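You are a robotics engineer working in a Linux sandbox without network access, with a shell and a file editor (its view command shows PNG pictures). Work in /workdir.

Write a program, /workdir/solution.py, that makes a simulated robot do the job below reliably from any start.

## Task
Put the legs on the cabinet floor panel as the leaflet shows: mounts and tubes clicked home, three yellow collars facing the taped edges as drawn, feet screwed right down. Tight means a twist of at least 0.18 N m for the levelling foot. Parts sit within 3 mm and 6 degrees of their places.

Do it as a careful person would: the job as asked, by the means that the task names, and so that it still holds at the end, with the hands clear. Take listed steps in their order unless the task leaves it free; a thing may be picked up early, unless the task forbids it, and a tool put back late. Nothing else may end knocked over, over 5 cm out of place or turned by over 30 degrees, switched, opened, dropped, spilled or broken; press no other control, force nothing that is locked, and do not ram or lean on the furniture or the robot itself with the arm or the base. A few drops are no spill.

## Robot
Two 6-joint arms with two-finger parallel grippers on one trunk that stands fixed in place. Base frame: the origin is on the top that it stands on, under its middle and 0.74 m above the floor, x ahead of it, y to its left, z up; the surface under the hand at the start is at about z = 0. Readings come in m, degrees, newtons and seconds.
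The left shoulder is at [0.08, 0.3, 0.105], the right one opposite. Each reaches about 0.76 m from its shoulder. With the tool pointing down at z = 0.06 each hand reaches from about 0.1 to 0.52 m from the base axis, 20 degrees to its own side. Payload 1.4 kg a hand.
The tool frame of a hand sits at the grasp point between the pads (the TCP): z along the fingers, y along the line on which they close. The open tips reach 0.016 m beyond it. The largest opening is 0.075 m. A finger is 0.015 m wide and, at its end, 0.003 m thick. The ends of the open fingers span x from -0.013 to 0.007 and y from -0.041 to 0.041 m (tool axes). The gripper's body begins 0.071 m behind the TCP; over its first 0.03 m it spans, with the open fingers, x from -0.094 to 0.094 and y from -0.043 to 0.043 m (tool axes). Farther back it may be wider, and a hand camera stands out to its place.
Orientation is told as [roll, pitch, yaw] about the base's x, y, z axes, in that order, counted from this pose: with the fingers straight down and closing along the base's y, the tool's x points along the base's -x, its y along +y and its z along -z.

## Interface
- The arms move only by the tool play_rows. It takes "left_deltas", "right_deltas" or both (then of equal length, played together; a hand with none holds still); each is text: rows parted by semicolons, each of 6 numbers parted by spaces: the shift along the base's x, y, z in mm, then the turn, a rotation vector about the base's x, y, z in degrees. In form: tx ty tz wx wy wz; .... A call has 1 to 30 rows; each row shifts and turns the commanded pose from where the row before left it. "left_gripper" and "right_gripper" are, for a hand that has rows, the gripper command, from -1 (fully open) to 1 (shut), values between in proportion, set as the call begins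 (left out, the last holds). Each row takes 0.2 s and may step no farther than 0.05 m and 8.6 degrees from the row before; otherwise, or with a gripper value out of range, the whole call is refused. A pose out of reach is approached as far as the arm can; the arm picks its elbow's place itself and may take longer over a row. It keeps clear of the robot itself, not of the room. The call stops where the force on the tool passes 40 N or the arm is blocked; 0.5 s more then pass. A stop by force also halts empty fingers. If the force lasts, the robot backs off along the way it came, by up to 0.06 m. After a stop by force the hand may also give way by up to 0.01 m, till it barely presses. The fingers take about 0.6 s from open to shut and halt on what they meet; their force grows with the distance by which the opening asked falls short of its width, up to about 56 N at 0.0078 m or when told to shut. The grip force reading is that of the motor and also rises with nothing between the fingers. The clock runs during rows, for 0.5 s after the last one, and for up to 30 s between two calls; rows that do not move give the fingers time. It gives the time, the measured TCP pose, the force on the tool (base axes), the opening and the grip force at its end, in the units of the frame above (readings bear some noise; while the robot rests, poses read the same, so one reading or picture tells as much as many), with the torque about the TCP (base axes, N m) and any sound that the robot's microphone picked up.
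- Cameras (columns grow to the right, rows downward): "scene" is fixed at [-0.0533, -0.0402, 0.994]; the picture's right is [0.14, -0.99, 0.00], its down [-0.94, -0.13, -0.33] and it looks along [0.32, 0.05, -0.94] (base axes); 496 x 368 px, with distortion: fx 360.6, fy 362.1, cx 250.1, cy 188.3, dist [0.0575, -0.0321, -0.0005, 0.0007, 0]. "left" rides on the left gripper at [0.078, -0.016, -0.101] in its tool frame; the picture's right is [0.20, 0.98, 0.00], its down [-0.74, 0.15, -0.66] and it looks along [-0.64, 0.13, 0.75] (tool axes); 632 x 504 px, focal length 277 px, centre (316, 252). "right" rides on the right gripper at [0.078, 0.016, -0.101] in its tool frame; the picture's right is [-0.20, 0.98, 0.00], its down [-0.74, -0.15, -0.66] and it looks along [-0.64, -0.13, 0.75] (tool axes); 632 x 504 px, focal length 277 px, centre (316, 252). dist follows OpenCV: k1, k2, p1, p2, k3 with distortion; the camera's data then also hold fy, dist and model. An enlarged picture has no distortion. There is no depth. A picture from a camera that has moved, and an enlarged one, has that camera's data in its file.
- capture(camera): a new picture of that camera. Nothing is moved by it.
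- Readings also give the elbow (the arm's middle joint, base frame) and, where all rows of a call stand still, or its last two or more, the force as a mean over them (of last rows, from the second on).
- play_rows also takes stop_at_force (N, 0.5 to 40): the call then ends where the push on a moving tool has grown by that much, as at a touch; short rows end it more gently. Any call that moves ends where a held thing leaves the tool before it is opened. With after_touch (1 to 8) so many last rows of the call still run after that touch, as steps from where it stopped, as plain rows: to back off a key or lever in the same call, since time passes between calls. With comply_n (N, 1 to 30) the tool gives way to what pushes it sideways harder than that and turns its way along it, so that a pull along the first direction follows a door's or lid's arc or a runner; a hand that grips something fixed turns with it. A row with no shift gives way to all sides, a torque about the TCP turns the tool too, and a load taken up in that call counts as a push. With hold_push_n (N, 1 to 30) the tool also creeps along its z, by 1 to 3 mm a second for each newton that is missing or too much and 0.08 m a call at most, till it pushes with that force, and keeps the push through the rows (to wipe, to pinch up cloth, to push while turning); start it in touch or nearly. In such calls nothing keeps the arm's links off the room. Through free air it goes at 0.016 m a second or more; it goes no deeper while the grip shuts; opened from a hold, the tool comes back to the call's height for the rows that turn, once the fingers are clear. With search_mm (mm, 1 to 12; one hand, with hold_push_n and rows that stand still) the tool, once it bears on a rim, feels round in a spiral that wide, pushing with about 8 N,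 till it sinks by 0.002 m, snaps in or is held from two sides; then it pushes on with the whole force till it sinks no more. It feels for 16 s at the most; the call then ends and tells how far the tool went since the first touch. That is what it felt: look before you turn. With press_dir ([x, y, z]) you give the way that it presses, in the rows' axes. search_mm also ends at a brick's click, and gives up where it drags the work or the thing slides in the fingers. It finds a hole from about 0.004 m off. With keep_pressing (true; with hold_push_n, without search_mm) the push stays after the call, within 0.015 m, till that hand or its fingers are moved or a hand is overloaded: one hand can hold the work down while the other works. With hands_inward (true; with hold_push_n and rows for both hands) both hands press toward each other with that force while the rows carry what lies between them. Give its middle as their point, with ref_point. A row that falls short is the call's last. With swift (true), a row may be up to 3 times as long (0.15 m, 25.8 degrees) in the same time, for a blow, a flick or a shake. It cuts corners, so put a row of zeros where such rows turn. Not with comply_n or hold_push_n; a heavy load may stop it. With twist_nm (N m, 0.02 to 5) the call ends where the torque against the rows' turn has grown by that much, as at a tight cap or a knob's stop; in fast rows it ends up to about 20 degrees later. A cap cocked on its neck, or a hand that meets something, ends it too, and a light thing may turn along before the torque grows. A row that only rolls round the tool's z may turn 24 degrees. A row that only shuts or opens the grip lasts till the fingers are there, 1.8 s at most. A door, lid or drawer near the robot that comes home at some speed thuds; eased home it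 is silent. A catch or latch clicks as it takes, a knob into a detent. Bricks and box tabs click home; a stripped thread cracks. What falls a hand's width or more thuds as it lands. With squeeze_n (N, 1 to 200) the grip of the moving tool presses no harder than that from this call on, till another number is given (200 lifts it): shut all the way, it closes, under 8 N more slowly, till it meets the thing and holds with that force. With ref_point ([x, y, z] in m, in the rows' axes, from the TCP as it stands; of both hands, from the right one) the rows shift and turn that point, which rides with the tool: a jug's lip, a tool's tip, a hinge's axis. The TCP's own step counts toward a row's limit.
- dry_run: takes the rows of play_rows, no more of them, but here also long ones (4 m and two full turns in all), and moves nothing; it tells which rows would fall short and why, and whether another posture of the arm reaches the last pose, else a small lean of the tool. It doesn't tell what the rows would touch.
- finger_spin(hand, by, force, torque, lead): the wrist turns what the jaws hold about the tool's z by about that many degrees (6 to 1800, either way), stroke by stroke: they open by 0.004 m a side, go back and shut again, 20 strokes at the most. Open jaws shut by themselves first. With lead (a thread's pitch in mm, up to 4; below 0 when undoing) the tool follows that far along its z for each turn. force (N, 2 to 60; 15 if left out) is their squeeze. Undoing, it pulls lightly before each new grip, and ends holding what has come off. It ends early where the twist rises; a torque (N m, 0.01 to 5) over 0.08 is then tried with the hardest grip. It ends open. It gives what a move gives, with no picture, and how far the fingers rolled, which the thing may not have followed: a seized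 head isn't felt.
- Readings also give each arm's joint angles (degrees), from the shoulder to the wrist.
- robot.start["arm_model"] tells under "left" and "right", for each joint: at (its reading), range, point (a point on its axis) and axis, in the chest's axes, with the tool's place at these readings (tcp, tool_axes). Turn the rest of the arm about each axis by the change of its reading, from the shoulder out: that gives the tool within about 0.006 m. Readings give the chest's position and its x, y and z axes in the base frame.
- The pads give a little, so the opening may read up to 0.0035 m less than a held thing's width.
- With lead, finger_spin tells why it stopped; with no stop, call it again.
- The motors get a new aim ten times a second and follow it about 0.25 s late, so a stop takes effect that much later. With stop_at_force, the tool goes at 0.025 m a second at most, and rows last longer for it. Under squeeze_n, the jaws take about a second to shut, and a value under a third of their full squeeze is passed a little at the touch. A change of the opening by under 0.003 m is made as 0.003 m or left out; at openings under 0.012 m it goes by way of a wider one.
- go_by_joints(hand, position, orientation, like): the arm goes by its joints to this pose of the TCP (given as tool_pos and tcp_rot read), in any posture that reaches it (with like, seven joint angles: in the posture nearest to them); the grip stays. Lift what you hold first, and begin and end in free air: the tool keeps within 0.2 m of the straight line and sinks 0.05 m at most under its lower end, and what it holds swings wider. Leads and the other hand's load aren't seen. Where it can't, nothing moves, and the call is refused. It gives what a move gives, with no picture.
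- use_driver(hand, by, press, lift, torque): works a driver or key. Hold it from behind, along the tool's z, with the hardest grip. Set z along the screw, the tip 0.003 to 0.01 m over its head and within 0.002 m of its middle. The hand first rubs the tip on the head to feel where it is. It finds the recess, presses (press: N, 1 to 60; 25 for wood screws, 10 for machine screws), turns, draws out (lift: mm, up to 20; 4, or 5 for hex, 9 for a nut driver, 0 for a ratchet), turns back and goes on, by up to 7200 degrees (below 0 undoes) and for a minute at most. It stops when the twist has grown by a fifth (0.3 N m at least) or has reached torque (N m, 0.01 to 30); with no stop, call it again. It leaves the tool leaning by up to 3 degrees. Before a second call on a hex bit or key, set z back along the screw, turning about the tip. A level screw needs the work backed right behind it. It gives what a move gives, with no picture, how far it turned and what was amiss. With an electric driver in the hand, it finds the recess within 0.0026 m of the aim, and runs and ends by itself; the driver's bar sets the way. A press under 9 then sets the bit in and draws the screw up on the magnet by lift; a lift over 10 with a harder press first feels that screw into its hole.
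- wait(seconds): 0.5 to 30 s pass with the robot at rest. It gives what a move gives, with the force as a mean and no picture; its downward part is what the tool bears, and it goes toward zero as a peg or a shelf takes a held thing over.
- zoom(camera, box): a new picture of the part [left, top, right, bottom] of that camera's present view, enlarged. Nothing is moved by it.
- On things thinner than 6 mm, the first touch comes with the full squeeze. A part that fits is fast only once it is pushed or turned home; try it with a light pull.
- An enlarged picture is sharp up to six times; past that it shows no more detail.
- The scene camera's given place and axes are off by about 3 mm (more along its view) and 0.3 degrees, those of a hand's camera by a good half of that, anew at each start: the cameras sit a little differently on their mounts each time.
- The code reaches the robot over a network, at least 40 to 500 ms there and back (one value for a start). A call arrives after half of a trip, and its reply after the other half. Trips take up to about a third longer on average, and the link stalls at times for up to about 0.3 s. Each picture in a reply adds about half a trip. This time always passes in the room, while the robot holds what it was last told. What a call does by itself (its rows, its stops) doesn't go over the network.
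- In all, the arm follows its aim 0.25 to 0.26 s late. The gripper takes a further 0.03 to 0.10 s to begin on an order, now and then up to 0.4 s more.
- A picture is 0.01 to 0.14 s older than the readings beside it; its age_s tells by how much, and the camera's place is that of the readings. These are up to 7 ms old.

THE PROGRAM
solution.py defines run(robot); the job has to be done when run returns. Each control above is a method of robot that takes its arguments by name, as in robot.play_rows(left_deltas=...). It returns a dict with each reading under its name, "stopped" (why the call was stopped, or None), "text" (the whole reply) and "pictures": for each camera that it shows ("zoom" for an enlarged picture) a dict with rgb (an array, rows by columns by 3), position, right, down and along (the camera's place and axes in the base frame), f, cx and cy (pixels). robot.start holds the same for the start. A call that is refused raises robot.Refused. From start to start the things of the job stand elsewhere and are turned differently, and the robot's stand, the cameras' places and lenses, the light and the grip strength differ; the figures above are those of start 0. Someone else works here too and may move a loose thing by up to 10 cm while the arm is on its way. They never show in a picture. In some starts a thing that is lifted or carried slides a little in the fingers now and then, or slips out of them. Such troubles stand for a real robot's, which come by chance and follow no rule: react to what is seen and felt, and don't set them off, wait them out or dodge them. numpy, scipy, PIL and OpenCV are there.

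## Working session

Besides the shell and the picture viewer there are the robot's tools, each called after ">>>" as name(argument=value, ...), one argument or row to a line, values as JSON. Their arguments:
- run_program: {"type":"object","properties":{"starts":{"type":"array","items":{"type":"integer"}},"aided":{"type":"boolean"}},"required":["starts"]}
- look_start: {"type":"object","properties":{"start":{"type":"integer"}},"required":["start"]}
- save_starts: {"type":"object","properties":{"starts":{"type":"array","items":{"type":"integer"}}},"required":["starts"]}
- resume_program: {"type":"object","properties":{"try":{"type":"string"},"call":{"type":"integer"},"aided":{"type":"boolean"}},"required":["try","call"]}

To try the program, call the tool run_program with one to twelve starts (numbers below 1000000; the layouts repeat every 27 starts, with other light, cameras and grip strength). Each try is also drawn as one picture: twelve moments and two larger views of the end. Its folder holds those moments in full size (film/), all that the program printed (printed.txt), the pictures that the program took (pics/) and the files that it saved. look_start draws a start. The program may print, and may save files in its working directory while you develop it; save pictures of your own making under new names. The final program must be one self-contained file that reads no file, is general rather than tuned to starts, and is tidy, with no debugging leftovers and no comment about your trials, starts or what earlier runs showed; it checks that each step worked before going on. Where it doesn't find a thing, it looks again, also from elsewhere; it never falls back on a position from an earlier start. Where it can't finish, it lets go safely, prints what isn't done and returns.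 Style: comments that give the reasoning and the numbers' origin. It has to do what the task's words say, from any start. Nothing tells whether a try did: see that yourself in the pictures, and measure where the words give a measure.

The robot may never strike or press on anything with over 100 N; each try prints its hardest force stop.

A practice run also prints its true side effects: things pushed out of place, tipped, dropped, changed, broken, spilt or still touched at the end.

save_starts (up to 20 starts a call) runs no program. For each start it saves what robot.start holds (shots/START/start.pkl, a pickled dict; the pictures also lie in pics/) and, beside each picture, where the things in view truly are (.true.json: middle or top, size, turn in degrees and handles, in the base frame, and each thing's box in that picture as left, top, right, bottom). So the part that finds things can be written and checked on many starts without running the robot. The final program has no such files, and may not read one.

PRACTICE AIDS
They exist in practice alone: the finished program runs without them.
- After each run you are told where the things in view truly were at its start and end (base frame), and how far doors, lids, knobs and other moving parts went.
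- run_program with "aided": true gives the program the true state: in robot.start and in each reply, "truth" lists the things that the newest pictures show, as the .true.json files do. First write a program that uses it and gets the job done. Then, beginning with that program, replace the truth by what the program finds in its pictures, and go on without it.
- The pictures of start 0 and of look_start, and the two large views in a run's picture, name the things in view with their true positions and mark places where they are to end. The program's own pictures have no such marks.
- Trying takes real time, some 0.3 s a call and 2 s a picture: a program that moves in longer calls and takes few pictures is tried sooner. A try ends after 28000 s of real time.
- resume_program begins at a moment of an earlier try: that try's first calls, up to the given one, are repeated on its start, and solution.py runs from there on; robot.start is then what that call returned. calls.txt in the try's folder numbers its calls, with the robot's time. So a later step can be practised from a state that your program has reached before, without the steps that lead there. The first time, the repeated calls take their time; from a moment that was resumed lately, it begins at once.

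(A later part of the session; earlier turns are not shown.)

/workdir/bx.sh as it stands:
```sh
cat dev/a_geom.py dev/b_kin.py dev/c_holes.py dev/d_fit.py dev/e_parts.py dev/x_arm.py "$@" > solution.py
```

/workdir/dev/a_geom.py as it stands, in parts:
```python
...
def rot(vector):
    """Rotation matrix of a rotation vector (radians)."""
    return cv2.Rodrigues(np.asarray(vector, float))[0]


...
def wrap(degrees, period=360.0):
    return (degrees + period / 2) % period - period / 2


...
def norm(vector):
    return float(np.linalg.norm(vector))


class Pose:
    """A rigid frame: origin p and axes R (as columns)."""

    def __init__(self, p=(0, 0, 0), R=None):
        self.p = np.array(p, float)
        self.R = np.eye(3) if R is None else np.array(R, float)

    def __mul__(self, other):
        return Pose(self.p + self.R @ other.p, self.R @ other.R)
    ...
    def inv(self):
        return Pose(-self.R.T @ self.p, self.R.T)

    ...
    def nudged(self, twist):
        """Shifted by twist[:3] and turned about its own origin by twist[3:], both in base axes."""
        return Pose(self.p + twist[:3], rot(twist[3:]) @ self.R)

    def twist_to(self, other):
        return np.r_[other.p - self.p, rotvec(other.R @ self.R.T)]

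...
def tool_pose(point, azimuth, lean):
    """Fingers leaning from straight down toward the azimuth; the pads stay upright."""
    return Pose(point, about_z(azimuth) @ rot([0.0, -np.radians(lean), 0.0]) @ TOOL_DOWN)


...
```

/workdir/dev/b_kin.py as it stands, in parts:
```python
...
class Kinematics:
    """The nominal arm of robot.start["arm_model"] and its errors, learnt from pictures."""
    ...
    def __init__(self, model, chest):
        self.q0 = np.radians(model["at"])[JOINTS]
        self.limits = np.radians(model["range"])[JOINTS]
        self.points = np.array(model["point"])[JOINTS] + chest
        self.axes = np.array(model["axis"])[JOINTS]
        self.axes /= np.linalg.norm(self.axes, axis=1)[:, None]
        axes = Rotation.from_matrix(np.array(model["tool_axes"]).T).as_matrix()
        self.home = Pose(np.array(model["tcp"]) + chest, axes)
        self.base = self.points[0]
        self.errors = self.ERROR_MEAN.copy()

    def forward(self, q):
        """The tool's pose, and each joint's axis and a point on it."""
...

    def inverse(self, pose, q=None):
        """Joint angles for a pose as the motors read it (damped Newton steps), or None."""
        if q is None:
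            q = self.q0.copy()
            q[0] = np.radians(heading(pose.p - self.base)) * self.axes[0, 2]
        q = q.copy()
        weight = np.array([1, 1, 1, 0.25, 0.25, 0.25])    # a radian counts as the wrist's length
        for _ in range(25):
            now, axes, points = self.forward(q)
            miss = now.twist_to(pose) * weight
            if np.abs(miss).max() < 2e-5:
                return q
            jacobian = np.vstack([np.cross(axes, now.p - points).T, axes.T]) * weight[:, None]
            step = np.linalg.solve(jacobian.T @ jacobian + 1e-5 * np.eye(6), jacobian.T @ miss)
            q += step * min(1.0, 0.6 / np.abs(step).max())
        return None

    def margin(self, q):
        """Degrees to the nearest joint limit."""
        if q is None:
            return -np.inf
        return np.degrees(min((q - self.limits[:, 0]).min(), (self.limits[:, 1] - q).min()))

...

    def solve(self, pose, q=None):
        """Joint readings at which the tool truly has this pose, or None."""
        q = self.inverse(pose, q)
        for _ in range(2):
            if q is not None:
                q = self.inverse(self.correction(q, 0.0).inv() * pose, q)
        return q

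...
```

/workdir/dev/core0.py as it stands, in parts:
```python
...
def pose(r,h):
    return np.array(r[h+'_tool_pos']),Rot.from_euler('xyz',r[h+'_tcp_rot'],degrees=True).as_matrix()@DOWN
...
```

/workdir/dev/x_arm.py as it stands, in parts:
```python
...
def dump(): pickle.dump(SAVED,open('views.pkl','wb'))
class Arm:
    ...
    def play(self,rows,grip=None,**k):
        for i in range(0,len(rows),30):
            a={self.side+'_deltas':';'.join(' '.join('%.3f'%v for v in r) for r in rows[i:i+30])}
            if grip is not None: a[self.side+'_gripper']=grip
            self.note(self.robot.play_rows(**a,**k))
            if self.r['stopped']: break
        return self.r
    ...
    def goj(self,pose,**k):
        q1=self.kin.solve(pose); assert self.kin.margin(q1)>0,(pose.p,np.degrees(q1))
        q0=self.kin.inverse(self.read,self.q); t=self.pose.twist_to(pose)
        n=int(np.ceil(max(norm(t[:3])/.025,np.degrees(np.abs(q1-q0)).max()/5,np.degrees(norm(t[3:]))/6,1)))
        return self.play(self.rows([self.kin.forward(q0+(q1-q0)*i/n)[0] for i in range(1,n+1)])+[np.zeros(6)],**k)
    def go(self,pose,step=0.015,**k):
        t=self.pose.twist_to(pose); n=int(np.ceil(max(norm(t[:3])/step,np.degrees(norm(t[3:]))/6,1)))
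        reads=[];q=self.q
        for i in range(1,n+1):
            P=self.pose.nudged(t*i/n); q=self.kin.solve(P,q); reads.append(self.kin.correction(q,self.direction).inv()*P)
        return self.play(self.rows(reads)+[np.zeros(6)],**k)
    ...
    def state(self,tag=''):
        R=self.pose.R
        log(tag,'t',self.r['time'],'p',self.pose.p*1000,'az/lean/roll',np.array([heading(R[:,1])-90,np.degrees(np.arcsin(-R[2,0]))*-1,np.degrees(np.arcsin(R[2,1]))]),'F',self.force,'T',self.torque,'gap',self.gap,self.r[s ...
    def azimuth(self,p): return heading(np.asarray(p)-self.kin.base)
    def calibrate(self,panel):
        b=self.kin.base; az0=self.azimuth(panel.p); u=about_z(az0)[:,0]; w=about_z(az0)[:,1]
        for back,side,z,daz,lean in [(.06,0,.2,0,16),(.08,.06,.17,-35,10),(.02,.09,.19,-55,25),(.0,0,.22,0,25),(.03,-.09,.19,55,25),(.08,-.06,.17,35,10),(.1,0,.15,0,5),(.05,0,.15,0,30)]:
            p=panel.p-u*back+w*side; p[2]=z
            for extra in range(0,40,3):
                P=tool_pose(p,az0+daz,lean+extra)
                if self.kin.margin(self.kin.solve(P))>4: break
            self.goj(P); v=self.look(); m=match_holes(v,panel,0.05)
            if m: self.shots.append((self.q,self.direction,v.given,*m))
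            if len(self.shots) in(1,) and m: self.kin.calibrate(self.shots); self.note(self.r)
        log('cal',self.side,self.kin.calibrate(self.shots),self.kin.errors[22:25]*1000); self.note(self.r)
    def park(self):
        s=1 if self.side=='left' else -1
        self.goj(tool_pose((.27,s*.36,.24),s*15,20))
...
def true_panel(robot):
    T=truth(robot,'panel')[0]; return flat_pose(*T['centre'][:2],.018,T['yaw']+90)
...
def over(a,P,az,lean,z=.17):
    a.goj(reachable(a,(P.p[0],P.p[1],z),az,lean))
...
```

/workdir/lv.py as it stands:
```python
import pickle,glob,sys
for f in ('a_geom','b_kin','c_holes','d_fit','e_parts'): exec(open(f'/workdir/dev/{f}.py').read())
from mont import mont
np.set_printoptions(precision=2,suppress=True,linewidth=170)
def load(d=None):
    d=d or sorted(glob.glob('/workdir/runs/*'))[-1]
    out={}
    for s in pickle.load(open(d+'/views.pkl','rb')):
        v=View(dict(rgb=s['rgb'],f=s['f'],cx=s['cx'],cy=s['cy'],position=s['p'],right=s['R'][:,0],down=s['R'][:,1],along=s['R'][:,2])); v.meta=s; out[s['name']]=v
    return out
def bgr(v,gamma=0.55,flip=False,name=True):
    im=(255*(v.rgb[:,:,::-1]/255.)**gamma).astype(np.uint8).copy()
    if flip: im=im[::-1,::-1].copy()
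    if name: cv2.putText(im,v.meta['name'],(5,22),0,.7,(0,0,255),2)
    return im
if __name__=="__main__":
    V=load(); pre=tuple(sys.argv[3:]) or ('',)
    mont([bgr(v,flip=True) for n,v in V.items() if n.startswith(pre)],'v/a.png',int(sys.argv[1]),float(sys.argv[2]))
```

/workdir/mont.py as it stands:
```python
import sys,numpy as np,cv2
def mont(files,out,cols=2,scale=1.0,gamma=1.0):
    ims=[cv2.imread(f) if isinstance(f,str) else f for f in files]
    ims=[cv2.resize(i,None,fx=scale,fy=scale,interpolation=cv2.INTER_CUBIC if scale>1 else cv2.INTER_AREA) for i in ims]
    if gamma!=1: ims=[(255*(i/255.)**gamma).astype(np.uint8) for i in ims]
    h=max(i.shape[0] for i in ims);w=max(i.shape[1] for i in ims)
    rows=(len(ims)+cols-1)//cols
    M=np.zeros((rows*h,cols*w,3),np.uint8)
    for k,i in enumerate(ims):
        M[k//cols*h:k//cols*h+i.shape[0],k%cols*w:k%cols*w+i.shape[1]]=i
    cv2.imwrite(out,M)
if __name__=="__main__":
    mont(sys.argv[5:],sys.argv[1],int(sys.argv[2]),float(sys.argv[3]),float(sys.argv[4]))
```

View /workdir/start0/pics/000_scene.png

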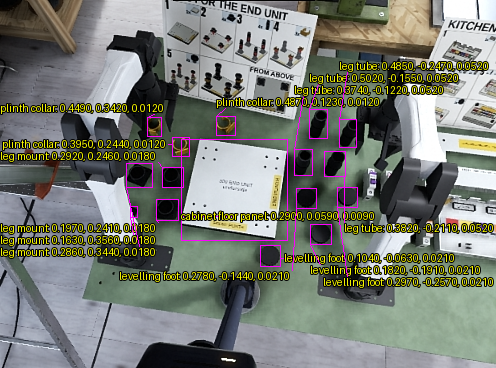

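```bash
cd /workdir && cat runs/007_start0/log.txt | head -150; ls runs/007_start0 runs/007_start0/film; cat shots/0/*.true.json | head -c 3500; ls shots/0; nproc; free -g
```

```text
cal left [0.38 0.57 0.21 0.38 0.51 0.22] [-0.11  1.01  0.61]
cal right [0.56 0.31 0.34 0.52 0.28 0.37 0.4 ] [ 0.3   0.9  -0.03]
   settle 1 [-0.88 -0.31 -0.4  -0.06 -0.   -0.09]
   settle 3 [-0.26 -0.47  0.56 -0.18  0.01  0.12]
at t 74.7 p [292.26 246.47  34.44] az/lean/roll [-11.12 -15.97   0.18] F [-2.4  0.9 -0.3] T [-0.05 -0.09 -0.03] gap 0.0619 0.2
shut t 76.2 p [292.13 246.18  34.54] az/lean/roll [-11.   -15.97   0.05] F [-0.3  1.3 -0.7] T [-0.03  0.    0.  ] gap 0.0439 56.5
up t 77.8 p [289.95 246.19  80.74] az/lean/roll [-11.25 -15.76  -0.  ] F [-0.1 -0.9 -0.5] T [-0.01 -0.02  0.02] gap 0.0439 56.3
   in hand mount 0.88 [ 0.45 -2.34  0.85] [ 0.41  2.02 -0.9 ]
   settle 4 [-0.38 -0.    0.3  -0.09  0.02  0.03]
ready t 88.7 p [378.67 -31.18  55.2 ] az/lean/roll [-21.77 -17.98   0.79] F [-0.2  0.8  0. ] T [0.04 0.04 0.  ] gap 0.0439 55.4
down 7.9 t 90.6 p [377.62 -30.77  52.34] az/lean/roll [-21.81 -18.38   0.67] F [ 1.3 -1.6  5.2] T [0.18 0.18 0.01] gap 0.0439 55.6
   ! the left tool went since the first touch : [-0.0001, -0.0004, -0.0001]
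search 6.7 t 107.6 p [377.27 -31.71  51.22] az/lean/roll [-21.82 -18.79   0.77] F [ 1.7 -1.6 11.3] T [0.27 0.26 0.  ] gap 0.0439 55.4
push15 6.3 t 110.1 p [377.21 -31.32  50.73] az/lean/roll [-21.76 -19.28   0.56] F [-0.8  1.4 14.7] T [ 0.37  0.34 -0.01] gap 0.0439 55.8
push20 5.3 t 112.7 p [378.   -31.72  49.72] az/lean/roll [-21.86 -19.97   0.41] F [-3.1  4.6 18. ] T [-0.01  0.32 -0.08] gap 0.0439 55.5
push25 4.5 t 115.3 p [378.09 -31.93  48.92] az/lean/roll [-22.02 -20.36   0.2 ] F [-2.8  4.1 23.8] T [ 0.02  0.46 -0.07] gap 0.0439 56.5
push30 1.5 t 117.9 p [378.42 -31.34  45.92] az/lean/roll [-22.05 -20.75   0.17] F [-4.7  6.  28.3] T [0.15 0.18 0.  ] gap 0.0439 55.6
unloaded t 123.4 p [385.28 -38.06  50.84] az/lean/roll [-21.77 -20.75   0.25] F [-4.2  4.3  2.4] T [-0.06 -0.13 -0.02] gap 0.0439 55.5
z 6.4
   settle 2 [ 0.28  0.33  1.28 -0.16  0.09  0.26]
   ! left hand out of reach, approached as far as the arm can : row 2 (row 2: the arm would meet the robot's body; short by 0.006 m and 0.0 degrees)
   ! left hand out of reach, approached as far as the arm can : row 1 (row 1: the arm would meet the robot's body; short by 0.008 m and 0.0 degrees)
   ! left hand out of reach, approached as far as the arm can : row 1 (row 1: the arm would meet the robot's body; short by 0.007 m and 0.0 degrees)
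   ! left hand out of reach, approached as far as the arm can : row 1 (row 1: the arm would meet the robot's body; short by 0.008 m and 0.0 degrees)
   ! left hand out of reach, approached as far as the arm can : row 1 (row 1: the arm would meet the robot's body; short by 0.009 m and 0.0 degrees)
   ! left hand out of reach, approached as far as the arm can : row 1 (row 1: the arm would meet the robot's body; short by 0.008 m and 0.0 degrees)
   settle 4 [  0.47   0.83 -16.42   0.22  -0.04   0.29]
at t 138.3 p [196.53 240.17  51.42] az/lean/roll [-15.29  -4.02  -0.23] F [-0.2  0.1 -0.1] T [0.04 0.02 0.  ] gap 0.0619 0.0
shut t 139.5 p [197.96 241.84  51.51] az/lean/roll [-15.38  -4.21  -0.03] F [ 2.3 -0.6  1.6] T [ 0.01 -0.01  0.04] gap 0.0041 56.3
up t 140.9 p [196.23 241.15  81.11] az/lean/roll [-14.59  -3.6   -0.14] F [-0.2 -1.  -1.5] T [ 0.   -0.05  0.02] gap 0.0041 56.1
   in hand mount 0.24 [ 5.31 -1.78  1.49] [0.63 3.11 0.73]
   settle 4 [ 0.12 -0.08 -1.    0.02  0.09 -0.05]
ready t 151.6 p [203.88 -30.24  74.65] az/lean/roll [-20.53  -7.41   0.53] F [-0.5  0.3 -1.3] T [ 0.03 -0.01 -0.03] gap 0.0041 55.9
down 6.4 t 153.5 p [203.67 -31.25  69.11] az/lean/roll [-20.7   -7.89   0.1 ] F [ 1.9 -0.9  4. ] T [0.04 0.04 0.03] gap 0.0041 56.3
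   ! the left tool went since the first touch : [-0.0007, 0.0001, -0.0005]
search 3.0 t 170.7 p [202.51 -30.78  65.62] az/lean/roll [-21.23  -9.16  -1.85] F [ 0.8  0.8 10.1] T [0.07 0.17 0.02] gap 0.0041 55.7
push15 2.5 t 173.3 p [202.06 -30.65  65.03] az/lean/roll [-21.11  -8.83  -2.43] F [ 1.5  0.1 14. ] T [ 0.12  0.27 -0.04] gap 0.0041 56.1
push20 2.2 t 175.9 p [202.15 -30.35  64.65] az/lean/roll [-20.98  -8.9   -3.04] F [ 2.5  1.6 18.3] T [ 0.14  0.42 -0.06] gap 0.0041 56.6
push25 1.4 t 178.5 p [201.87 -30.24  63.86] az/lean/roll [-21.12  -9.38  -3.64] F [ 3.   2.2 24.5] T [ 0.21  0.54 -0.09] gap 0.0041 56.0
push30 -4.4 t 181.1 p [201.34 -28.36  58.04] az/lean/roll [-21.14  -9.    -3.34] F [ 0.5  3.4 28.6] T [ 0.24  0.08 -0.05] gap 0.0041 55.7
unloaded t 186.6 p [204.11 -31.55  65.4 ] az/lean/roll [-20.59  -8.61  -1.61] F [0.1 1.7 2.5] T [-0.01  0.01  0.01] gap 0.0041 55.9
z 2.8
   settle 2 [ 0.07  0.01  1.15  0.07 -0.37 -0.09]
   settle 2 [ 0.41 -0.32  0.69  0.07  0.04 -0.06]
at t 204.1 p [ 381.59 -210.68   91.31] az/lean/roll [ 15.49 -24.02  -0.08] F [-0.2  0.1 -0.2] T [-0.02  0.    0.04] gap 0.0541 0.0
shut t 205.5 p [ 381.56 -210.77   91.3 ] az/lean/roll [ 15.47 -24.02  -0.13] F [ 0.1 -0.1  0.4] T [-0.02  0.01  0.  ] gap 0.0337 55.7
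up t 208.2 p [ 381.42 -211.37  220.08] az/lean/roll [ 15.4  -23.73   0.15] F [-1.8  0.5 -1.9] T [-0.02 -0.01 -0.02] gap 0.0337 55.6
   in hand tube 0.97 [ 1.2  -0.41 -0.71] [ 0.12 -0.37  1.37]
   settle 4 [ 0.06  0.1  -5.88 -0.65  0.56 -0.05]
ready t 219.1 p [376.58 -32.46 143.01] az/lean/roll [ 41.37 -24.49  -0.45] F [-1.8 -0.7  9.9] T [-0.17  0.29 -0.03] gap 0.0337 55.7
down 28.9 t 222.0 p [376.8  -30.94 141.96] az/lean/roll [ 41.24 -27.28  -0.39] F [-4.  -2.9 21.5] T [-0.29  0.47 -0.03] gap 0.0337 55.6
   ! the right tool went since the first touch : [0.0002, 0.0002, 0.0001]
search 29.7 t 238.8 p [377.12 -31.44 142.72] az/lean/roll [ 40.66 -27.76  -0.94] F [-0.7  0.8 11.9] T [ 0.    0.26 -0.06] gap 0.0337 55.9
push15 29.5 t 241.3 p [376.5  -31.24 142.45] az/lean/roll [ 40.76 -28.06  -0.94] F [-0.4 -0.2 16.2] T [-0.11  0.37 -0.01] gap 0.0337 55.5
push20 29.2 t 243.9 p [375.95 -31.54 142.04] az/lean/roll [ 40.74 -28.95  -0.99] F [-1.4 -1.1 19.4] T [-0.2   0.51  0.02] gap 0.0337 55.2
push25 27.3 t 246.5 p [378.03 -29.64 139.95] az/lean/roll [ 40.66 -30.74  -0.95] F [-4.  -4.7 22.8] T [-0.27  0.54 -0.01] gap 0.0333 55.1
push30 -14.3 t 249.1 p [400.76  -4.51  97.18] az/lean/roll [ 41.24 -35.62   0.27] F [ 1.1  1.9 15.9] T [-0.24  0.49  0.02] gap 0.0333 54.3
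unloaded t 253.8 p [378.57 -25.23  93.25] az/lean/roll [ 41.11 -27.45  -0.11] F [-2.9 -1.2  1.7] T [ 0.02  0.02 -0.04] gap 0.0333 53.8
z -19.8
   settle 4 [ 0.09  0.51 -0.01 -0.11 -0.09 -0.  ]
   settle 4 [-0.37  0.54 -0.26  0.    0.06  0.08]
at t 271.3 p [ 374.37 -122.54   92.26] az/lean/roll [ 29.44 -24.05  -0.03] F [ 0.5 -0.3 -0.8] T [-0.01  0.    0.  ] gap 0.0544 0.0
shut t 272.8 p [ 374.34 -122.97   93.69] az/lean/roll [ 29.61 -23.95  -0.02] F [ 0.  -0.3  0.3] T [ 0.04 -0.05  0.01] gap 0.0337 56.0
up t 275.4 p [ 373.58 -122.72  222.38] az/lean/roll [ 29.39 -23.98  -0.05] F [-0.2 -0.3 -1.3] T [ 0.03 -0.03  0.01] gap 0.0337 56.4
   in hand tube 0.3 [ 4.56 -2.27 -8.03] [1.25 3.04 0.49]
   settle 4 [ 1.7   6.84  6.84  1.77 -0.9   0.1 ]
ready t 286.6 p [199.97 -36.09 127.63] az/lean/roll [ 63.3  -25.     0.91] F [-0.1  0.5 -3.2] T [ 0.02  0.   -0.02] gap 0.0337 55.0
down 1.5 t 289.5 p [201.39 -33.56 111.91] az/lean/roll [ 63.34 -26.3    0.81] F [1.2 1.9 7.8] T [-0.3   0.15  0.01] gap 0.0337 54.4
push15 0.2 t 292.1 p [204.63 -27.58 110.68] az/lean/roll [ 63.41 -29.77   0.62] F [-1.7 -0.9 13.2] T [-0.34  0.08 -0.05] gap 0.0333 53.2
push20 -0.2 t 294.7 p [210.6  -17.27 109.97] az/lean/roll [ 63.55 -33.24   0.58] F [-3.9 -2.9 21.2] T [-0.44  0.28 -0.05] gap 0.0333 52.1
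push25 -5.4 t 297.3 p [231.08  20.09 102.14] az/lean/roll [ 63.68 -43.58   0.31] F [-0.3  0.6 14.7] T [-0.38  0.25 -0.04] gap 0.033 50.5
   ! stopped : stopped in row 6 (right hand): the force on the tool passed its limit at 40 N (the readings are from after the stop); the commanded pose is now the measured one
   ! stops so far : 1, the hardest at 40 N
   ! stopped in row 6 (right hand) : the force on the tool passed its limit at 40 N (the readings are from after the stop); the commanded pose is now the measured one
push30 -71.5 t 299.0 p [219.37   0.79  38.26] az/lean/roll [ 63.87 -36.05   1.22] F [-1.5  0.  -0.8] T [ 0.09  0.01 -0.03] gap 0.0326 49.5
unloaded t 299.0 p [219.37   0.79  38.26] az/lean/roll [ 63.87 -36.05   1.22] F [-1.5  0.  -0.8] T [ 0.09  0.01 -0.03] gap 0.0326 49.5
z -71.5
   ! stops so far : 1, the hardest at 40 N
   ! stops so far : 1, the hardest at 40 N
   ! stops so far : 1, the hardest at 40 N
MARK
runs/007_start0:
calls.txt
film
film.png
log.txt
pics
printed.txt
solution.py
state.pkl
views.pkl

runs/007_start0/film:
00_0s.png
01_16s.png
02_36s.png
03_56s.png
04_73s.png
05_89s.png
06_122s.png
07_144s.png
08_181s.png
09_215s.png
10_265s.png
11_306s.png
pics
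start.pkl
2
               total        used        free      shared  buff/cache   available
Mem:               3           0           3           0           0           3
Swap:              0           0           0cat: 'shots/0/*.true.json': No such file or directory
```

```bash
cd /workdir && python3 -c "
import pickle,numpy as np
np.set_printoptions(precision=4,suppress=True,linewidth=150)
for s in (0,5):
  S=pickle.load(open(f'shots/{s}/start.pkl','rb'))
  for side in ('left','right'):
    m=S['arm_model'][side]
    print(side,S['chest position'])
    for k in m: print(k,np.array(m[k]).tolist())
    if s: break
"; cat shots/0/pics/*scene*.true.json | head -c 900; ls shots/0/pics; head -20 runs/007_start0/calls.txt | cut -c1-200
```

```text
left [-0.0001, 0.0001, 0.105]
at [0.4, 25.6, 0.0, 76.14, 79.29, 89.58, 0.34]
range [[-148.0, 173.0], [-88.0, 118.0], [0.0, 0.0], [2.0, 175.0], [-88.0, 88.0], [2.0, 178.0], [-118.0, 118.0]]
point [[0.06, 0.3, -0.0409], [0.08, 0.2998, 0.0], [0.08, 0.2998, 0.0], [0.1941, 0.299, 0.2381], [0.4462, 0.2973, 0.247], [0.4843, 0.297, 0.1723], [0.4442, 0.297, 0.1377]]
axis [[0.0, 0.0, -1.0], [0.007, 1.0, 0.0], [0.0, 0.0, 0.0], [0.007, 1.0, 0.0], [0.007, 1.0, 0.0], [0.9998, -0.007, -0.0182], [0.0182, 0.0073, 0.9998]]
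slides [False, False, False, False, False, False, False]
tcp [0.3978, 0.2961, 0.0075]
tool_axes [[-0.9998, 0.0011, 0.0182], [0.0009, 1.0, -0.0073], [-0.0182, -0.0073, -0.9998]]
right [-0.0001, 0.0001, 0.105]
at [0.4, 26.69, 0.0, 73.17, 82.08, 89.67, 0.41]
range [[-148.0, 173.0], [-88.0, 118.0], [0.0, 0.0], [2.0, 175.0], [-88.0, 88.0], [2.0, 178.0], [-118.0, 118.0]]
point [[0.06, -0.3, -0.0409], [0.08, -0.2998, 0.0], [0.08, -0.2998, 0.0], [0.1986, -0.299, 0.2359], [0.4502, -0.2973, 0.2531], [0.4872, -0.297, 0.1778], [0.4465, -0.2971, 0.1438]]
axis [[0.0, 0.0, 1.0], [-0.007, 1.0, 0.0], [0.0, 0.0, 0.0], [-0.007, 1.0, 0.0], [-0.007, 1.0, 0.0], [-0.9994, -0.0069, 0.0339], [-0.034, 0.0055, -0.9994]]
slides [False, False, False, False, False, False, False]
tcp [0.3981, -0.2964, 0.0144]
tool_axes [[-0.9994, 0.0002, 0.034], [0.0004, 1.0, 0.0055], [-0.034, 0.0055, -0.9994]]
left [0.0001, 0.0001, 0.105]
at [0.35, 25.69, 0.0, 74.79, 80.4, 89.53, 0.35]
range [[-148.0, 173.0], [-88.0, 118.0], [0.0, 0.0], [2.0, 175.0], [-88.0, 88.0], [2.0, 178.0], [-118.0, 118.0]]
point [[0.06, 0.3, -0.0409], [0.08, 0.2999, 0.0], [0.08, 0.2999, 0.0], [0.1945, 0.2992, 0.2379], [0.4463, 0.2976, 0.2523], [0.4846, 0.2974, 0.1777], [0.4446, 0.2974, 0.1431]]
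axis [[0.0, 0.0, -1.0], [0.0061, 1.0, 0.0], [0.0, 0.0, 0.0], [0.0061, 1.0, 0.0], [0.0061, 1.0, 0.0], [0.9999, -0.0061, -0.0154], [0.0155, 0.0081, 0.9998]]
slides [False, False, False, False, False, False, False]
tcp [0.3986, 0.2963, 0.0128]
tool_axes [[-0.9999, 0.0, 0.0155], [-0.0001, 1.0, -0.0081], [-0.0155, -0.0081, -0.9998]]
{"time_s": 0.0, "things": [{"name": "cabinet floor panel", "centre": [0.29, 0.059, 0.009], "size": [0.264, 0.266, 0.018], "yaw": -91.0, "tilt": 0, "foot_top_z": [0.0, 0.018], "box": [181, 139, 287, 240]}, {"name": "plinth collar", "centre": [0.395, 0.244, 0.012], "size": [0.042, 0.048, 0.024], "yaw": -62.0, "tilt": 0, "foot_top_z": [0.0, 0.024], "box": [172, 137, 189, 156]}, {"name": "plinth collar", "centre": [0.449, 0.342, 0.012], "size": [0.042, 0.048, 0.024], "yaw": -95.0, "tilt": 0, "foot_top_z": [0.0, 0.024], "box": [147, 117, 161, 136]}, {"name": "plinth collar", "centre": [0.487, 0.123, 0.012], "size": [0.042, 0.048, 0.024], "yaw": -31.0, "tilt": 0, "foot_top_z": [0.0, 0.024], "box": [216, 116, 235, 135]}, {"name": "leg mount", "centre": [0.197, 0.241, 0.018], "size": [0.058, 0.058, 0.035], "yaw": -85.0, "tilt": 0, "foot_top_z": [0.0, 0.035], "box": [156, 199, 178, 220]}, {"name"000_left.json
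000_left.png
000_left.true.json
000_right.json
000_right.png
000_right.true.json
000_scene.json
000_scene.png
000_scene.true.json
1 1.8 s play_rows
2 3.8 s play_rows
3 5.6 s play_rows
4 7.6 s play_rows
5 11.0 s play_rows
6 11.1 s capture
7 14.0 s play_rows
8 14.1 s capture
9 16.4 s play_rows
10 16.4 s capture
11 20.5 s play_rows
12 20.6 s capture
13 24.6 s play_rows
14 24.7 s capture
15 27.0 s play_rows
16 27.1 s capture
17 29.9 s play_rows
18 30.0 s capture
19 32.1 s play_rows
20 32.1 s capture
```

```bash
cd /workdir && python3 - <<'EOF'
import re
s=open('dev/b_kin.py').read()
a=s.index('    def inverse(self'); b=s.index('    def margin(self')
s=s[:a]+'''    def inverse(self, pose):
        """Joint angles for a pose as the motors read it (elbow up), or None.

        Joints 2 to 4 are parallel, and the last two axes meet in the arm's plane."""
        (spin, pitch, _, _, swing, roll), (_, shoulder, elbow, wrist, _, _) = self.axes, self.points
        target = (pose * self.home.inv())(self.cross)
        d1 = angle_about(spin, self.cross - self.base, target - self.base)
        back = rot(-spin * d1)
        turn = back @ pose.R @ self.home.R.T
        d234 = angle_about(pitch, roll, turn @ roll)
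        tipped = rot(pitch * d234)
        d5 = angle_about(swing, roll, tipped.T @ turn @ roll)
        d6 = angle_about(roll, swing, rot(-swing * d5) @ tipped.T @ turn @ swing)
        span = self.base + back @ (target - self.base) - tipped @ (self.cross - wrist) - shoulder
        upper, fore = elbow - shoulder, wrist - elbow
        cosine = (span @ span - upper @ upper - fore @ fore) / (2 * norm(upper) * norm(fore))
        if abs(cosine) > 1:
            return None
        d3 = np.arccos(cosine) - angle_about(pitch, upper, fore)
        d2 = angle_about(pitch, upper + rot(pitch * d3) @ fore, span)
        return self.q0 + wrap(np.array([d1, d2, d3, d234 - d2 - d3, d5, d6]), 2 * np.pi)

    def jacobian(self, q):
        tool, axes, points = self.forward(q)
        return np.vstack([np.cross(axes, tool.p - points).T, axes.T])

'''+s[b:]
s=s.replace('''        self.base = self.points[0]
''','''        self.base = self.points[0]
        self.cross = self.points[5] + self.axes[5] * ((self.points[4] - self.points[5]) @ self.axes[5])
''')
s=s.replace('''    def solve(self, pose, q=None):''','''    def solve(self, pose):''').replace("q = self.inverse(pose, q)","q = self.inverse(pose)").replace("inv() * pose, q)","inv() * pose)")
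open('dev/b_kin.py','w').write(s)
s=open('dev/a_geom.py').read()
s=s.replace('''class Pose:''','''def angle_about(axis, a, b):
    """The turn (radians) about the axis from direction a to direction b."""
    across = [axis[1] * a[2] - axis[2] * a[1], axis[2] * a[0] - axis[0] * a[2], axis[0] * a[1] - axis[1] * a[0]]
    return np.arctan2(b @ across, a @ b - (a @ axis) * (b @ axis))


class Pose:''')
open('dev/a_geom.py','w').write(s)
s=open('dev/x_arm.py').read()
s=s.replace("self.kin.inverse(self.read,self.q)","self.kin.inverse(self.read)").replace("self.kin.solve(P,q)","self.kin.solve(P)")
open('dev/x_arm.py','w').write(s)
EOF
cat > t10.py <<'EOF'
from lv import *
import time
S=pickle.load(open('shots/0/start.pkl','rb'))
for side in ('left','right'):
    k=Kinematics(S['arm_model'][side],np.array(S['chest position'])); E=[]
    t=time.time()
    for i in range(300):
        q=k.q0+np.random.uniform(-1,1,6)*[1.2,.6,.8,1.0,1.0,1.8]; P=k.forward(q)[0]; q2=k.inverse(P); E.append(P.twist_to(k.forward(q2)[0]))
    print(np.abs(E).max(0)*1000,np.abs(E).mean(0)*1000,(time.time()-t)/300)
    t=time.time(); [k.inverse(P) for i in range(300)]; print((time.time()-t)/300)
    t=time.time(); [k.solve(P) for i in range(300)]; print((time.time()-t)/300)
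EOF
python3 t10.py
cat > dev/e4.py <<'EOF'
def run(robot):
    panel=true_panel(robot); L,R=Arm(robot,'left'),Arm(robot,'right'); D=[]
    rng=np.random.default_rng(1)
    for a in (L,R):
        a.go(tool_pose(a.pose.p+[-.03,0,.06],0,15)); a.park()
    for a,off,lean in ((L,(-.04,.04,0),0),(L,(.04,-.04,0),20),(R,(-.03,-.03,0),20)):
        p=panel(off); az=a.azimuth(p); over(a,Pose(p),az,lean); a.play([Z],grip=1)
        a.goj(tool_pose(p+[0,0,.04],az,lean))
        seg=[]; acc=np.zeros(6)
        def step(t):
            a.play([t,Z,Z]); seg.append(dict(t=np.array(t,float),q=a.q,read=(a.read.p,a.read.R),F=a.force,T=a.torque,stopped=a.r['stopped'])); a.state(str(np.array(t)))
        step(Z)
        for i in range(5): step([0,0,-10,0,0,0])
        for i in range(8):
            t=rng.uniform(-1,1,6)*[6,6,6,3,3,3]; step(t); step(-t)
        for i in range(5): step([0,0,10,0,0,0])
        for t in np.r_[np.eye(6),-np.eye(6)]*[4,4,4,2,2,2]: step(t)
        D.append((a.side,seg)); over(a,Pose(p),az,lean); a.park()
    pickle.dump((robot.start['arm_model'],D),open('k.pkl','wb'))
EOF
sh bx.sh dev/e4.py
```

```text
[0.03 0.04 0.02 0.02 0.02 0.02] [0.01 0.01 0.01 0.   0.   0.  ] 0.00042334715525309247
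0.0001163331667582194
0.0011089960734049478
[0.03 0.03 0.03 0.1  0.1  0.09] [0.01 0.01 0.01 0.02 0.03 0.02] 0.0004060037930806478
0.00012017488479614258
0.0010694066683451335
```

>>> run_program(
  starts=[0],
  aided=true,
)

```text
start 0: the program crashed; ended at 11 s after 5 calls; force stops 0; side effects: none; picture: runs/008_start0/film.png
truly, at the start (base frame, m): cabinet floor panel middle [0.29, 0.059, 0.009], turned -91.0 degrees; plinth collar middle [0.395, 0.244, 0.012], turned -62.0 degrees; plinth collar middle [0.449, 0.342, 0.012], turned -95.0 degrees; plinth collar middle [0.487, 0.123, 0.012], turned -31.0 degrees; leg mount middle [0.197, 0.241, 0.018], turned -85.0 degrees; leg tube middle [0.374, -0.122, 0.052], turned -87.0 degrees; levelling foot middle [0.104, -0.063, 0.021], turned -75.0 degrees; leg mount middle [0.163, 0.356, 0.018], turned -104.0 degrees; leg tube middle [0.382, -0.211, 0.052], turned -77.0 degrees; levelling foot middle [0.182, -0.191, 0.021], turned -87.0 degrees; leg mount middle [0.292, 0.246, 0.018], turned -81.0 degrees; leg tube middle [0.502, -0.155, 0.052], turned -104.0 degrees; levelling foot middle [0.278, -0.144, 0.021], turned -61.0 degrees; leg mount middle [0.286, 0.344, 0.018], turned -104.0 degrees; leg tube middle [0.485, -0.247, 0.052], turned -69.0 degrees; levelling foot middle [0.297, -0.257, 0.021], turned -83.0 degrees
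truly, at the end (base frame, m): cabinet floor panel middle [0.29, 0.059, 0.009], turned -91.0 degrees; plinth collar middle [0.395, 0.244, 0.012], turned -62.0 degrees; plinth collar middle [0.449, 0.342, 0.012], turned -95.0 degrees; plinth collar middle [0.487, 0.123, 0.012], turned -31.0 degrees; leg mount middle [0.197, 0.241, 0.018], turned -85.0 degrees; leg tube middle [0.374, -0.122, 0.052], turned -87.0 degrees; levelling foot middle [0.104, -0.063, 0.021], turned -75.0 degrees; leg mount middle [0.163, 0.356, 0.018], turned -104.0 degrees; leg tube middle [0.382, -0.211, 0.052], turned -77.0 degrees; levelling foot middle [0.182, -0.191, 0.021], turned -87.0 degrees; leg mount middle [0.292, 0.246, 0.018], turned -81.0 degrees; leg tube middle [0.502, -0.155, 0.052], turned -104.0 degrees; levelling foot middle [0.278, -0.144, 0.021], turned -61.0 degrees; leg mount middle [0.286, 0.344, 0.018], turned -104.0 degrees; leg tube middle [0.485, -0.247, 0.052], turned -69.0 degrees; levelling foot middle [0.297, -0.257, 0.021], turned -83.0 degrees
Traceback (most recent call last):
  File "solution.py", line 632, in run
    p=panel(off); az=a.azimuth(p); over(a,Pose(p),az,lean); a.play([Z],grip=1)
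                                                                    ^
NameError: name 'Z' is not defined
```

```bash
cd /workdir && echo "Z=np.zeros(6)" >> dev/x_arm.py && sh bx.sh dev/e4.py
```

```text
(no output)
```

>>> run_program(
  starts=[0],
  aided=true,
)

```text
start 0: the program ran to its end; ended at 184 s after 136 calls; force stops 0; side effects: none; picture: runs/009_start0/film.png
truly, at the start (base frame, m): cabinet floor panel middle [0.29, 0.059, 0.009], turned -91.0 degrees; plinth collar middle [0.395, 0.244, 0.012], turned -62.0 degrees; plinth collar middle [0.449, 0.342, 0.012], turned -95.0 degrees; plinth collar middle [0.487, 0.123, 0.012], turned -31.0 degrees; leg mount middle [0.197, 0.241, 0.018], turned -85.0 degrees; leg tube middle [0.374, -0.122, 0.052], turned -87.0 degrees; levelling foot middle [0.104, -0.063, 0.021], turned -75.0 degrees; leg mount middle [0.163, 0.356, 0.018], turned -104.0 degrees; leg tube middle [0.382, -0.211, 0.052], turned -77.0 degrees; levelling foot middle [0.182, -0.191, 0.021], turned -87.0 degrees; leg mount middle [0.292, 0.246, 0.018], turned -81.0 degrees; leg tube middle [0.502, -0.155, 0.052], turned -104.0 degrees; levelling foot middle [0.278, -0.144, 0.021], turned -61.0 degrees; leg mount middle [0.286, 0.344, 0.018], turned -104.0 degrees; leg tube middle [0.485, -0.247, 0.052], turned -69.0 degrees; levelling foot middle [0.297, -0.257, 0.021], turned -83.0 degrees
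truly, at the end (base frame, m): cabinet floor panel middle [0.29, 0.059, 0.009], turned -91.0 degrees; plinth collar middle [0.395, 0.244, 0.012], turned -62.0 degrees; plinth collar middle [0.449, 0.342, 0.012], turned -95.0 degrees; plinth collar middle [0.487, 0.123, 0.012], turned -31.0 degrees; leg mount middle [0.197, 0.241, 0.018], turned -85.0 degrees; leg tube middle [0.374, -0.122, 0.052], turned -87.0 degrees; levelling foot middle [0.104, -0.063, 0.021], turned -75.0 degrees; leg mount middle [0.163, 0.356, 0.018], turned -104.0 degrees; leg tube middle [0.382, -0.211, 0.052], turned -77.0 degrees; levelling foot middle [0.182, -0.191, 0.021], turned -87.0 degrees; leg mount middle [0.292, 0.246, 0.018], turned -81.0 degrees; leg tube middle [0.502, -0.155, 0.052], turned -104.0 degrees; levelling foot middle [0.278, -0.144, 0.021], turned -61.0 degrees; leg mount middle [0.286, 0.344, 0.018], turned -104.0 degrees; leg tube middle [0.485, -0.247, 0.052], turned -69.0 degrees; levelling foot middle [0.297, -0.257, 0.021], turned -83.0 degrees
```

```bash
cd /workdir && cat > t11.py <<'EOF'
from lv import *
d=sorted(glob.glob('runs/*'))[-1]
M,D=pickle.load(open(d+'/k.pkl','rb'))
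for side,seg in D:
    k=Kinematics(M[side],np.array([0,0,.105]))
    def dq(x):
        c=Pose(*seg[0]['read']).nudged(x); out=[];tau=[]
        for s in seg:
            c=c.nudged(np.r_[s['t'][:3]/1000,np.radians(s['t'][3:])]); r=Pose(*s['read']); q=k.inverse(r)
            out.append(k.inverse(c)-q); tau.append(-k.jacobian(q).T@np.r_[s['F'],s['T']])
        return np.array(out),np.array(tau)
    e,t=dq(np.zeros(6))
    print(side,[s['stopped'] for s in seg if s['stopped']])
    for j in range(6):
        A=np.c_[e[:,j],np.ones(len(e))]; c=np.linalg.lstsq(A,t[:,j],rcond=None)[0]; print(j,c,'res',np.std(A@c-t[:,j]).round(3),'range',np.ptp(t[:,j]).round(2),'free e deg',np.degrees(e[-12:,j]))
EOF
python3 t11.py; sed -n 30,70p runs/009*/log.txt | cut -c1-190
```

```text
left []
0 [45.3 -0. ] res 0.142 range 0.89 free e deg [-0.22 -0.2  -0.05  0.13 -0.04 -0.11  0.04  0.12  0.08 -0.03  0.29  0.1 ]
1 [78.84  0.36] res 0.524 range 5.26 free e deg [-0.15 -0.74 -0.5   0.04  0.31 -0.11 -0.58  0.03  0.16 -0.74 -0.72 -0.49]
2 [64.    0.37] res 0.404 range 4.74 free e deg [-0.    0.07 -0.53 -0.13 -0.74 -0.31 -0.02 -0.68 -0.01 -0.01  0.13 -0.01]
3 [10.31  0.02] res 0.253 range 1.6 free e deg [ 0.16 -0.03  0.23  0.04  0.46  0.05 -0.08  0.07 -0.43 -0.42 -0.4  -0.3 ]
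4 [ 4.82 -0.  ] res 0.102 range 0.53 free e deg [ 0.2   0.19  0.18  0.28  0.03 -0.07 -0.16 -0.16 -0.17 -0.18  0.43  0.3 ]
5 [5.93 0.02] res 0.035 range 0.19 free e deg [-0.52 -0.5  -0.35 -0.06 -0.18 -0.04 -0.1  -0.02 -0.06 -0.31 -0.08 -0.47]
left []
0 [22.42  0.04] res 0.203 range 0.92 free e deg [-0.22 -0.11 -0.    0.18 -0.16 -0.18  0.11 -0.02 -0.03 -0.27  0.07 -0.04]
1 [74.67  0.35] res 0.642 range 6.04 free e deg [-0.   -0.37 -0.41  0.26 -0.15 -0.14 -0.75 -0.19 -0.04 -0.84 -0.51 -0.49]
2 [73.92  0.82] res 0.696 range 4.59 free e deg [-1.08 -0.55 -0.95 -0.72 -0.46 -0.32  0.08 -0.47  0.09 -0.04 -0.26 -0.31]
3 [ 8.36 -0.04] res 0.529 range 2.87 free e deg [ 1.28  0.92  0.97  1.    0.64  0.38  0.39  0.48  0.16 -0.09  0.37  0.4 ]
4 [5.66 0.04] res 0.097 range 0.42 free e deg [-0.24 -0.4  -0.37  0.01 -0.58 -0.19 -0.06 -0.1  -0.05 -0.38  0.09 -0.5 ]
5 [ 4.99 -0.02] res 0.04 range 0.21 free e deg [-0.11 -0.01  0.09  0.35  0.21  0.48  0.56  0.44  0.33  0.17  0.21 -0.26]
right []
0 [34.64  0.21] res 0.2 range 1.0 free e deg [-0.56 -0.36 -0.39 -0.59 -0.57 -0.56 -0.32 -0.53 -0.44 -0.16 -0.12 -0.15]
1 [76.13 -0.4 ] res 0.805 range 6.61 free e deg [ 0.68  0.97  0.77 -0.37  0.46  0.56  0.11  0.06  0.29  0.56  0.    0.08]
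2 [69.88  1.16] res 0.475 range 4.92 free e deg [-1.52 -1.43 -1.44 -0.12 -1.31 -1.13 -0.79 -0.92 -0.73 -1.18 -1.14 -1.19]
3 [ 4.9  -0.25] res 0.401 range 1.57 free e deg [ 1.15  1.17  1.37 -0.09  1.04  0.79  0.57  0.56  0.46  0.82  0.84  1.  ]
4 [2.92 0.02] res 0.095 range 0.46 free e deg [-0.73 -0.63 -0.64 -0.7  -0.86 -0.88 -0.66 -0.68 -0.78 -0.11  0.02  0.12]
5 [4.94 0.03] res 0.035 range 0.18 free e deg [-0.62 -0.34 -0.36 -0.45 -0.56 -0.37 -0.04 -0.34 -0.35 -0.15 -0.13  0.12]
[0. 0. 4. 0. 0. 0.] t 49.7 p [253.62 101.56  60.19] az/lean/roll [-46.28   0.36  -0.28] F [ 0.2 -0.8 -1. ] T [-0.01 -0.02 -0.03] gap 0.0 42.4
[0. 0. 0. 2. 0. 0.] t 50.9 p [256.23 101.81  64.25] az/lean/roll [-46.21   1.05   0.98] F [-0.8  0.6 -0.1] T [-0.06  0.01 -0.02] gap 0.0 42.9
[0. 0. 0. 0. 2. 0.] t 52.0 p [254.57 101.79  63.05] az/lean/roll [-46.46   2.35  -0.1 ] F [-1.1  0.2 -0.6] T [ 0.   -0.05 -0.01] gap 0.0 42.9
[0. 0. 0. 0. 0. 2.] t 53.2 p [254.82 101.72  62.95] az/lean/roll [-44.74   2.72  -0.  ] F [ 0.  -0.1  0.5] T [ 0.03 -0.02 -0.04] gap 0.0 43.7
[-4. -0. -0. -0. -0. -0.] t 54.4 p [252.92 102.74  61.98] az/lean/roll [-44.28   3.     0.1 ] F [ 1.2 -1.4  0. ] T [ 0.01  0.   -0.03] gap 0.0 43.7
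[-0. -4. -0. -0. -0. -0.] t 55.6 p [251.6  100.77  62.33] az/lean/roll [-44.28   2.91   0.1 ] F [-0.8  0.5 -0.9] T [ 0.02 -0.03  0.01] gap 0.0 43.8
[-0. -0. -4. -0. -0. -0.] t 56.8 p [252.53  99.56  61.65] az/lean/roll [-44.28   2.6    0.1 ] F [-0.1  0.3 -0.2] T [-0.03  0.01 -0.03] gap 0.0 42.7
[-0. -0. -0. -2. -0. -0.] t 58.0 p [250.58  98.69  57.47] az/lean/roll [-44.31   2.12  -1.29] F [ 0.9 -1.  -0.4] T [0.04 0.01 0.  ] gap 0.0 43.1
[-0. -0. -0. -0. -2. -0.] t 59.2 p [251.85  98.8   57.98] az/lean/roll [-44.09   0.52  -0.62] F [ 1.4 -0.3  1. ] T [ 0.03  0.   -0.05] gap 0.0 43.0
[-0. -0. -0. -0. -0. -2.] t 60.4 p [251.11  98.26  58.47] az/lean/roll [-45.82   0.34  -0.51] F [ 1.1 -0.1 -1. ] T [ 0.02 -0.03  0.04] gap 0.0 42.3
[0. 0. 0. 0. 0. 0.] t 73.3 p [330.91  15.46  60.08] az/lean/roll [-46.18 -20.56  -0.35] F [-0.7  0.4  0.1] T [ 0.02  0.01 -0.01] gap 0.0 43.2
[  0   0 -10   0   0   0] t 74.5 p [330.5   16.42  50.52] az/lean/roll [-46.18 -20.47  -0.35] F [ 0.4 -0.3 -0.2] T [0.03 0.05 0.  ] gap 0.0 42.8
[  0   0 -10   0   0   0] t 75.7 p [329.54  16.05  38.44] az/lean/roll [-46.31 -20.67  -0.14] F [ 4.1 -4.   2.2] T [-0.01  0.1   0.02] gap 0.0 43.0
[  0   0 -10   0   0   0] t 76.9 p [329.35  15.86  37.84] az/lean/roll [-46.21 -20.67  -0.14] F [ 1.8 -0.8  7.5] T [ 0.08  0.15 -0.02] gap 0.0 42.8
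[  0   0 -10   0   0   0] t 78.0 p [328.89  15.78  37.2 ] az/lean/roll [-46.3  -21.24  -0.13] F [-0.6 -0.8 11.8] T [ 0.11  0.15 -0.02] gap 0.0 42.7
[  0   0 -10   0   0   0] t 79.2 p [328.79  15.79  36.8 ] az/lean/roll [-46.35 -21.74  -0.22] F [-2.   1.8 15.8] T [0.15 0.16 0.01] gap 0.0 43.4
[-4.22  3.84  2.2   1.72 -1.85  1.81] t 80.4 p [328.53  16.25  36.88] az/lean/roll [-44.84 -22.84   2.01] F [-2.7  2.  13.2] T [0.05 0.12 0.  ] gap 0.0 42.5
[ 4.22 -3.84 -2.2  -1.72  1.85 -1.81] t 81.6 p [328.45  15.97  36.57] az/lean/roll [-46.56 -22.53   0.23] F [-5.3  4.2 14.6] T [0.14 0.02 0.  ] gap 0.0 43.0
[-3.7  -5.02  4.26  2.17  2.26 -0.17] t 82.8 p [329.07  15.04  36.96] az/lean/roll [-46.41 -18.95   0.2 ] F [-3.3  4.2 11.3] T [ 0.05  0.04 -0.05] gap 0.0 43.3
[ 3.7   5.02 -4.26 -2.17 -2.26  0.17] t 84.0 p [329.1   16.12  36.9 ] az/lean/roll [-46.37 -21.84   0.3 ] F [-2.8  2.9 14.4] T [0.13 0.11 0.04] gap 0.0 42.6
[-2.71 -5.91  1.75  1.32  2.01 -1.31] t 85.2 p [329.03  14.81  36.95] az/lean/roll [-47.07 -19.24   0.22] F [-3.8  5.2 12.9] T [0.   0.04 0.04] gap 0.0 43.2
[ 2.71  5.91 -1.75 -1.32 -2.01  1.31] t 86.3 p [329.04  15.89  37.  ] az/lean/roll [-46.93 -21.93   0.28] F [-3.2  3.1 15.8] T [0.16 0.07 0.  ] gap 0.0 43.4
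[-3.42  1.67  3.66  2.78 -2.1  -0.11] t 87.5 p [328.46  15.54  36.98] az/lean/roll [-46.62 -21.92   3.13] F [-1.9  2.1 11.5] T [ 0.08  0.17 -0.03] gap 0.0 42.5
[ 3.42 -1.67 -3.66 -2.78  2.1   0.11] t 88.7 p [329.03  15.88  36.69] az/lean/roll [-46.72 -21.93   0.32] F [-2.7  3.  16. ] T [0.15 0.07 0.01] gap 0.0 43.5
[ 4.74 -0.93  1.07 -2.85  1.04  2.51] t 89.9 p [330.23  16.69  36.6 ] az/lean/roll [-44.78 -22.28  -2.8 ] F [-3.6  3.1 14.4] T [0.17 0.09 0.  ] gap 0.0 42.9
[-4.74  0.93 -1.07  2.85 -1.04 -2.51] t 91.1 p [329.6   16.31  36.74] az/lean/roll [-46.19 -21.95  -1.  ] F [-4.9  4.5 14.9] T [0.04 0.06 0.01] gap 0.0 42.6
[ 3.92  4.63  1.92 -1.53  1.61 -1.73] t 92.3 p [330.34  16.86  36.77] az/lean/roll [-48.41 -22.13  -3.12] F [-2.9  2.2 12.7] T [0.17 0.12 0.04] gap 0.0 42.6
[-3.92 -4.63 -1.92  1.53 -1.61  1.73] t 93.5 p [329.44  15.95  36.83] az/lean/roll [-47.   -21.94  -1.06] F [-2.9  2.4 14.7] T [0.06 0.15 0.  ] gap 0.0 43.5
[ 3.98 -5.25  3.91 -2.01 -0.75 -1.1 ] t 94.7 p [329.52  15.72  36.99] az/lean/roll [-47.41 -22.43  -1.02] F [-2.7  2.9 15.6] T [0.16 0.14 0.02] gap 0.0 43.3
[-3.98  5.25 -3.91  2.01  0.75  1.1 ] t 95.8 p [329.15  15.56  36.82] az/lean/roll [-46.68 -22.04  -0.5 ] F [-4.2  3.9 15. ] T [ 0.11  0.07 -0.02] gap 0.0 43.4
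[ 2.3  -3.86 -1.24 -2.97 -1.43 -0.47] t 97.0 p [328.61  15.7   36.46] az/lean/roll [-46.85 -24.13  -0.59] F [-7.3  6.2 16.3] T [0.17 0.05 0.04] gap 0.0 43.5
[-2.3   3.86  1.24  2.97  1.43  0.47] t 98.2 p [328.95  15.68  36.62] az/lean/roll [-46.37 -22.44  -0.22] F [-4.4  4.5 14.4] T [ 0.04  0.05 -0.01] gap 0.0 43.1
[ 0  0 10  0  0  0] t 99.4 p [329.65  15.56  37.23] az/lean/roll [-46.36 -21.84  -0.22] F [-3.9  4.2  9.3] T [-0.02  0.01 -0.03] gap 0.0 42.7
[ 0  0 10  0  0  0] t 100.6 p [330.1   15.13  37.63] az/lean/roll [-46.42 -21.84  -0.23] F [-3.8  3.9  3.2] T [-0.05 -0.04  0.02] gap 0.0 43.5
[ 0  0 10  0  0  0] t 101.8 p [331.6   13.73  43.  ] az/lean/roll [-46.36 -21.94  -0.22] F [-2.   3.2  0.1] T [-0.05  0.03 -0.01] gap 0.0 43.3
[ 0  0 10  0  0  0] t 103.0 p [330.51  14.68  45.12] az/lean/roll [-46.34 -20.74  -0.23] F [-1.6  1.1  0.2] T [-0.05  0.   -0.01] gap 0.0 42.9
[ 0  0 10  0  0  0] t 104.2 p [330.3   14.9   52.36] az/lean/roll [-46.3  -20.23  -0.24] F [ 1.4 -0.8  0. ] T [ 0.   -0.01  0.  ] gap 0.0 43.6
[4. 0. 0. 0. 0. 0.] t 105.3 p [332.55  13.63  55.44] az/lean/roll [-46.43 -20.73  -0.26] F [-0.9  0.2 -0.3] T [-0.03 -0.03  0.04] gap 0.0 43.0
[0. 4. 0. 0. 0. 0.] t 106.5 p [334.22  17.83  55.52] az/lean/roll [-46.36 -20.54  -0.08] F [ 0.1 -1.2 -0.3] T [-0.05 -0.02  0.01] gap 0.0 43.2
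[0. 0. 4. 0. 0. 0.] t 107.7 p [333.44  19.74  57.16] az/lean/roll [-46.34 -20.13  -0.05] F [-0.7  0.4 -0.9] T [ 0.02 -0.02  0.03] gap 0.0 42.7
[0. 0. 0. 2. 0. 0.] t 108.9 p [336.2   19.77  62.87] az/lean/roll [-46.28 -19.64   1.04] F [-0.9  2.2 -0.3] T [-0.01 -0.02 -0.01] gap 0.0 43.4
```

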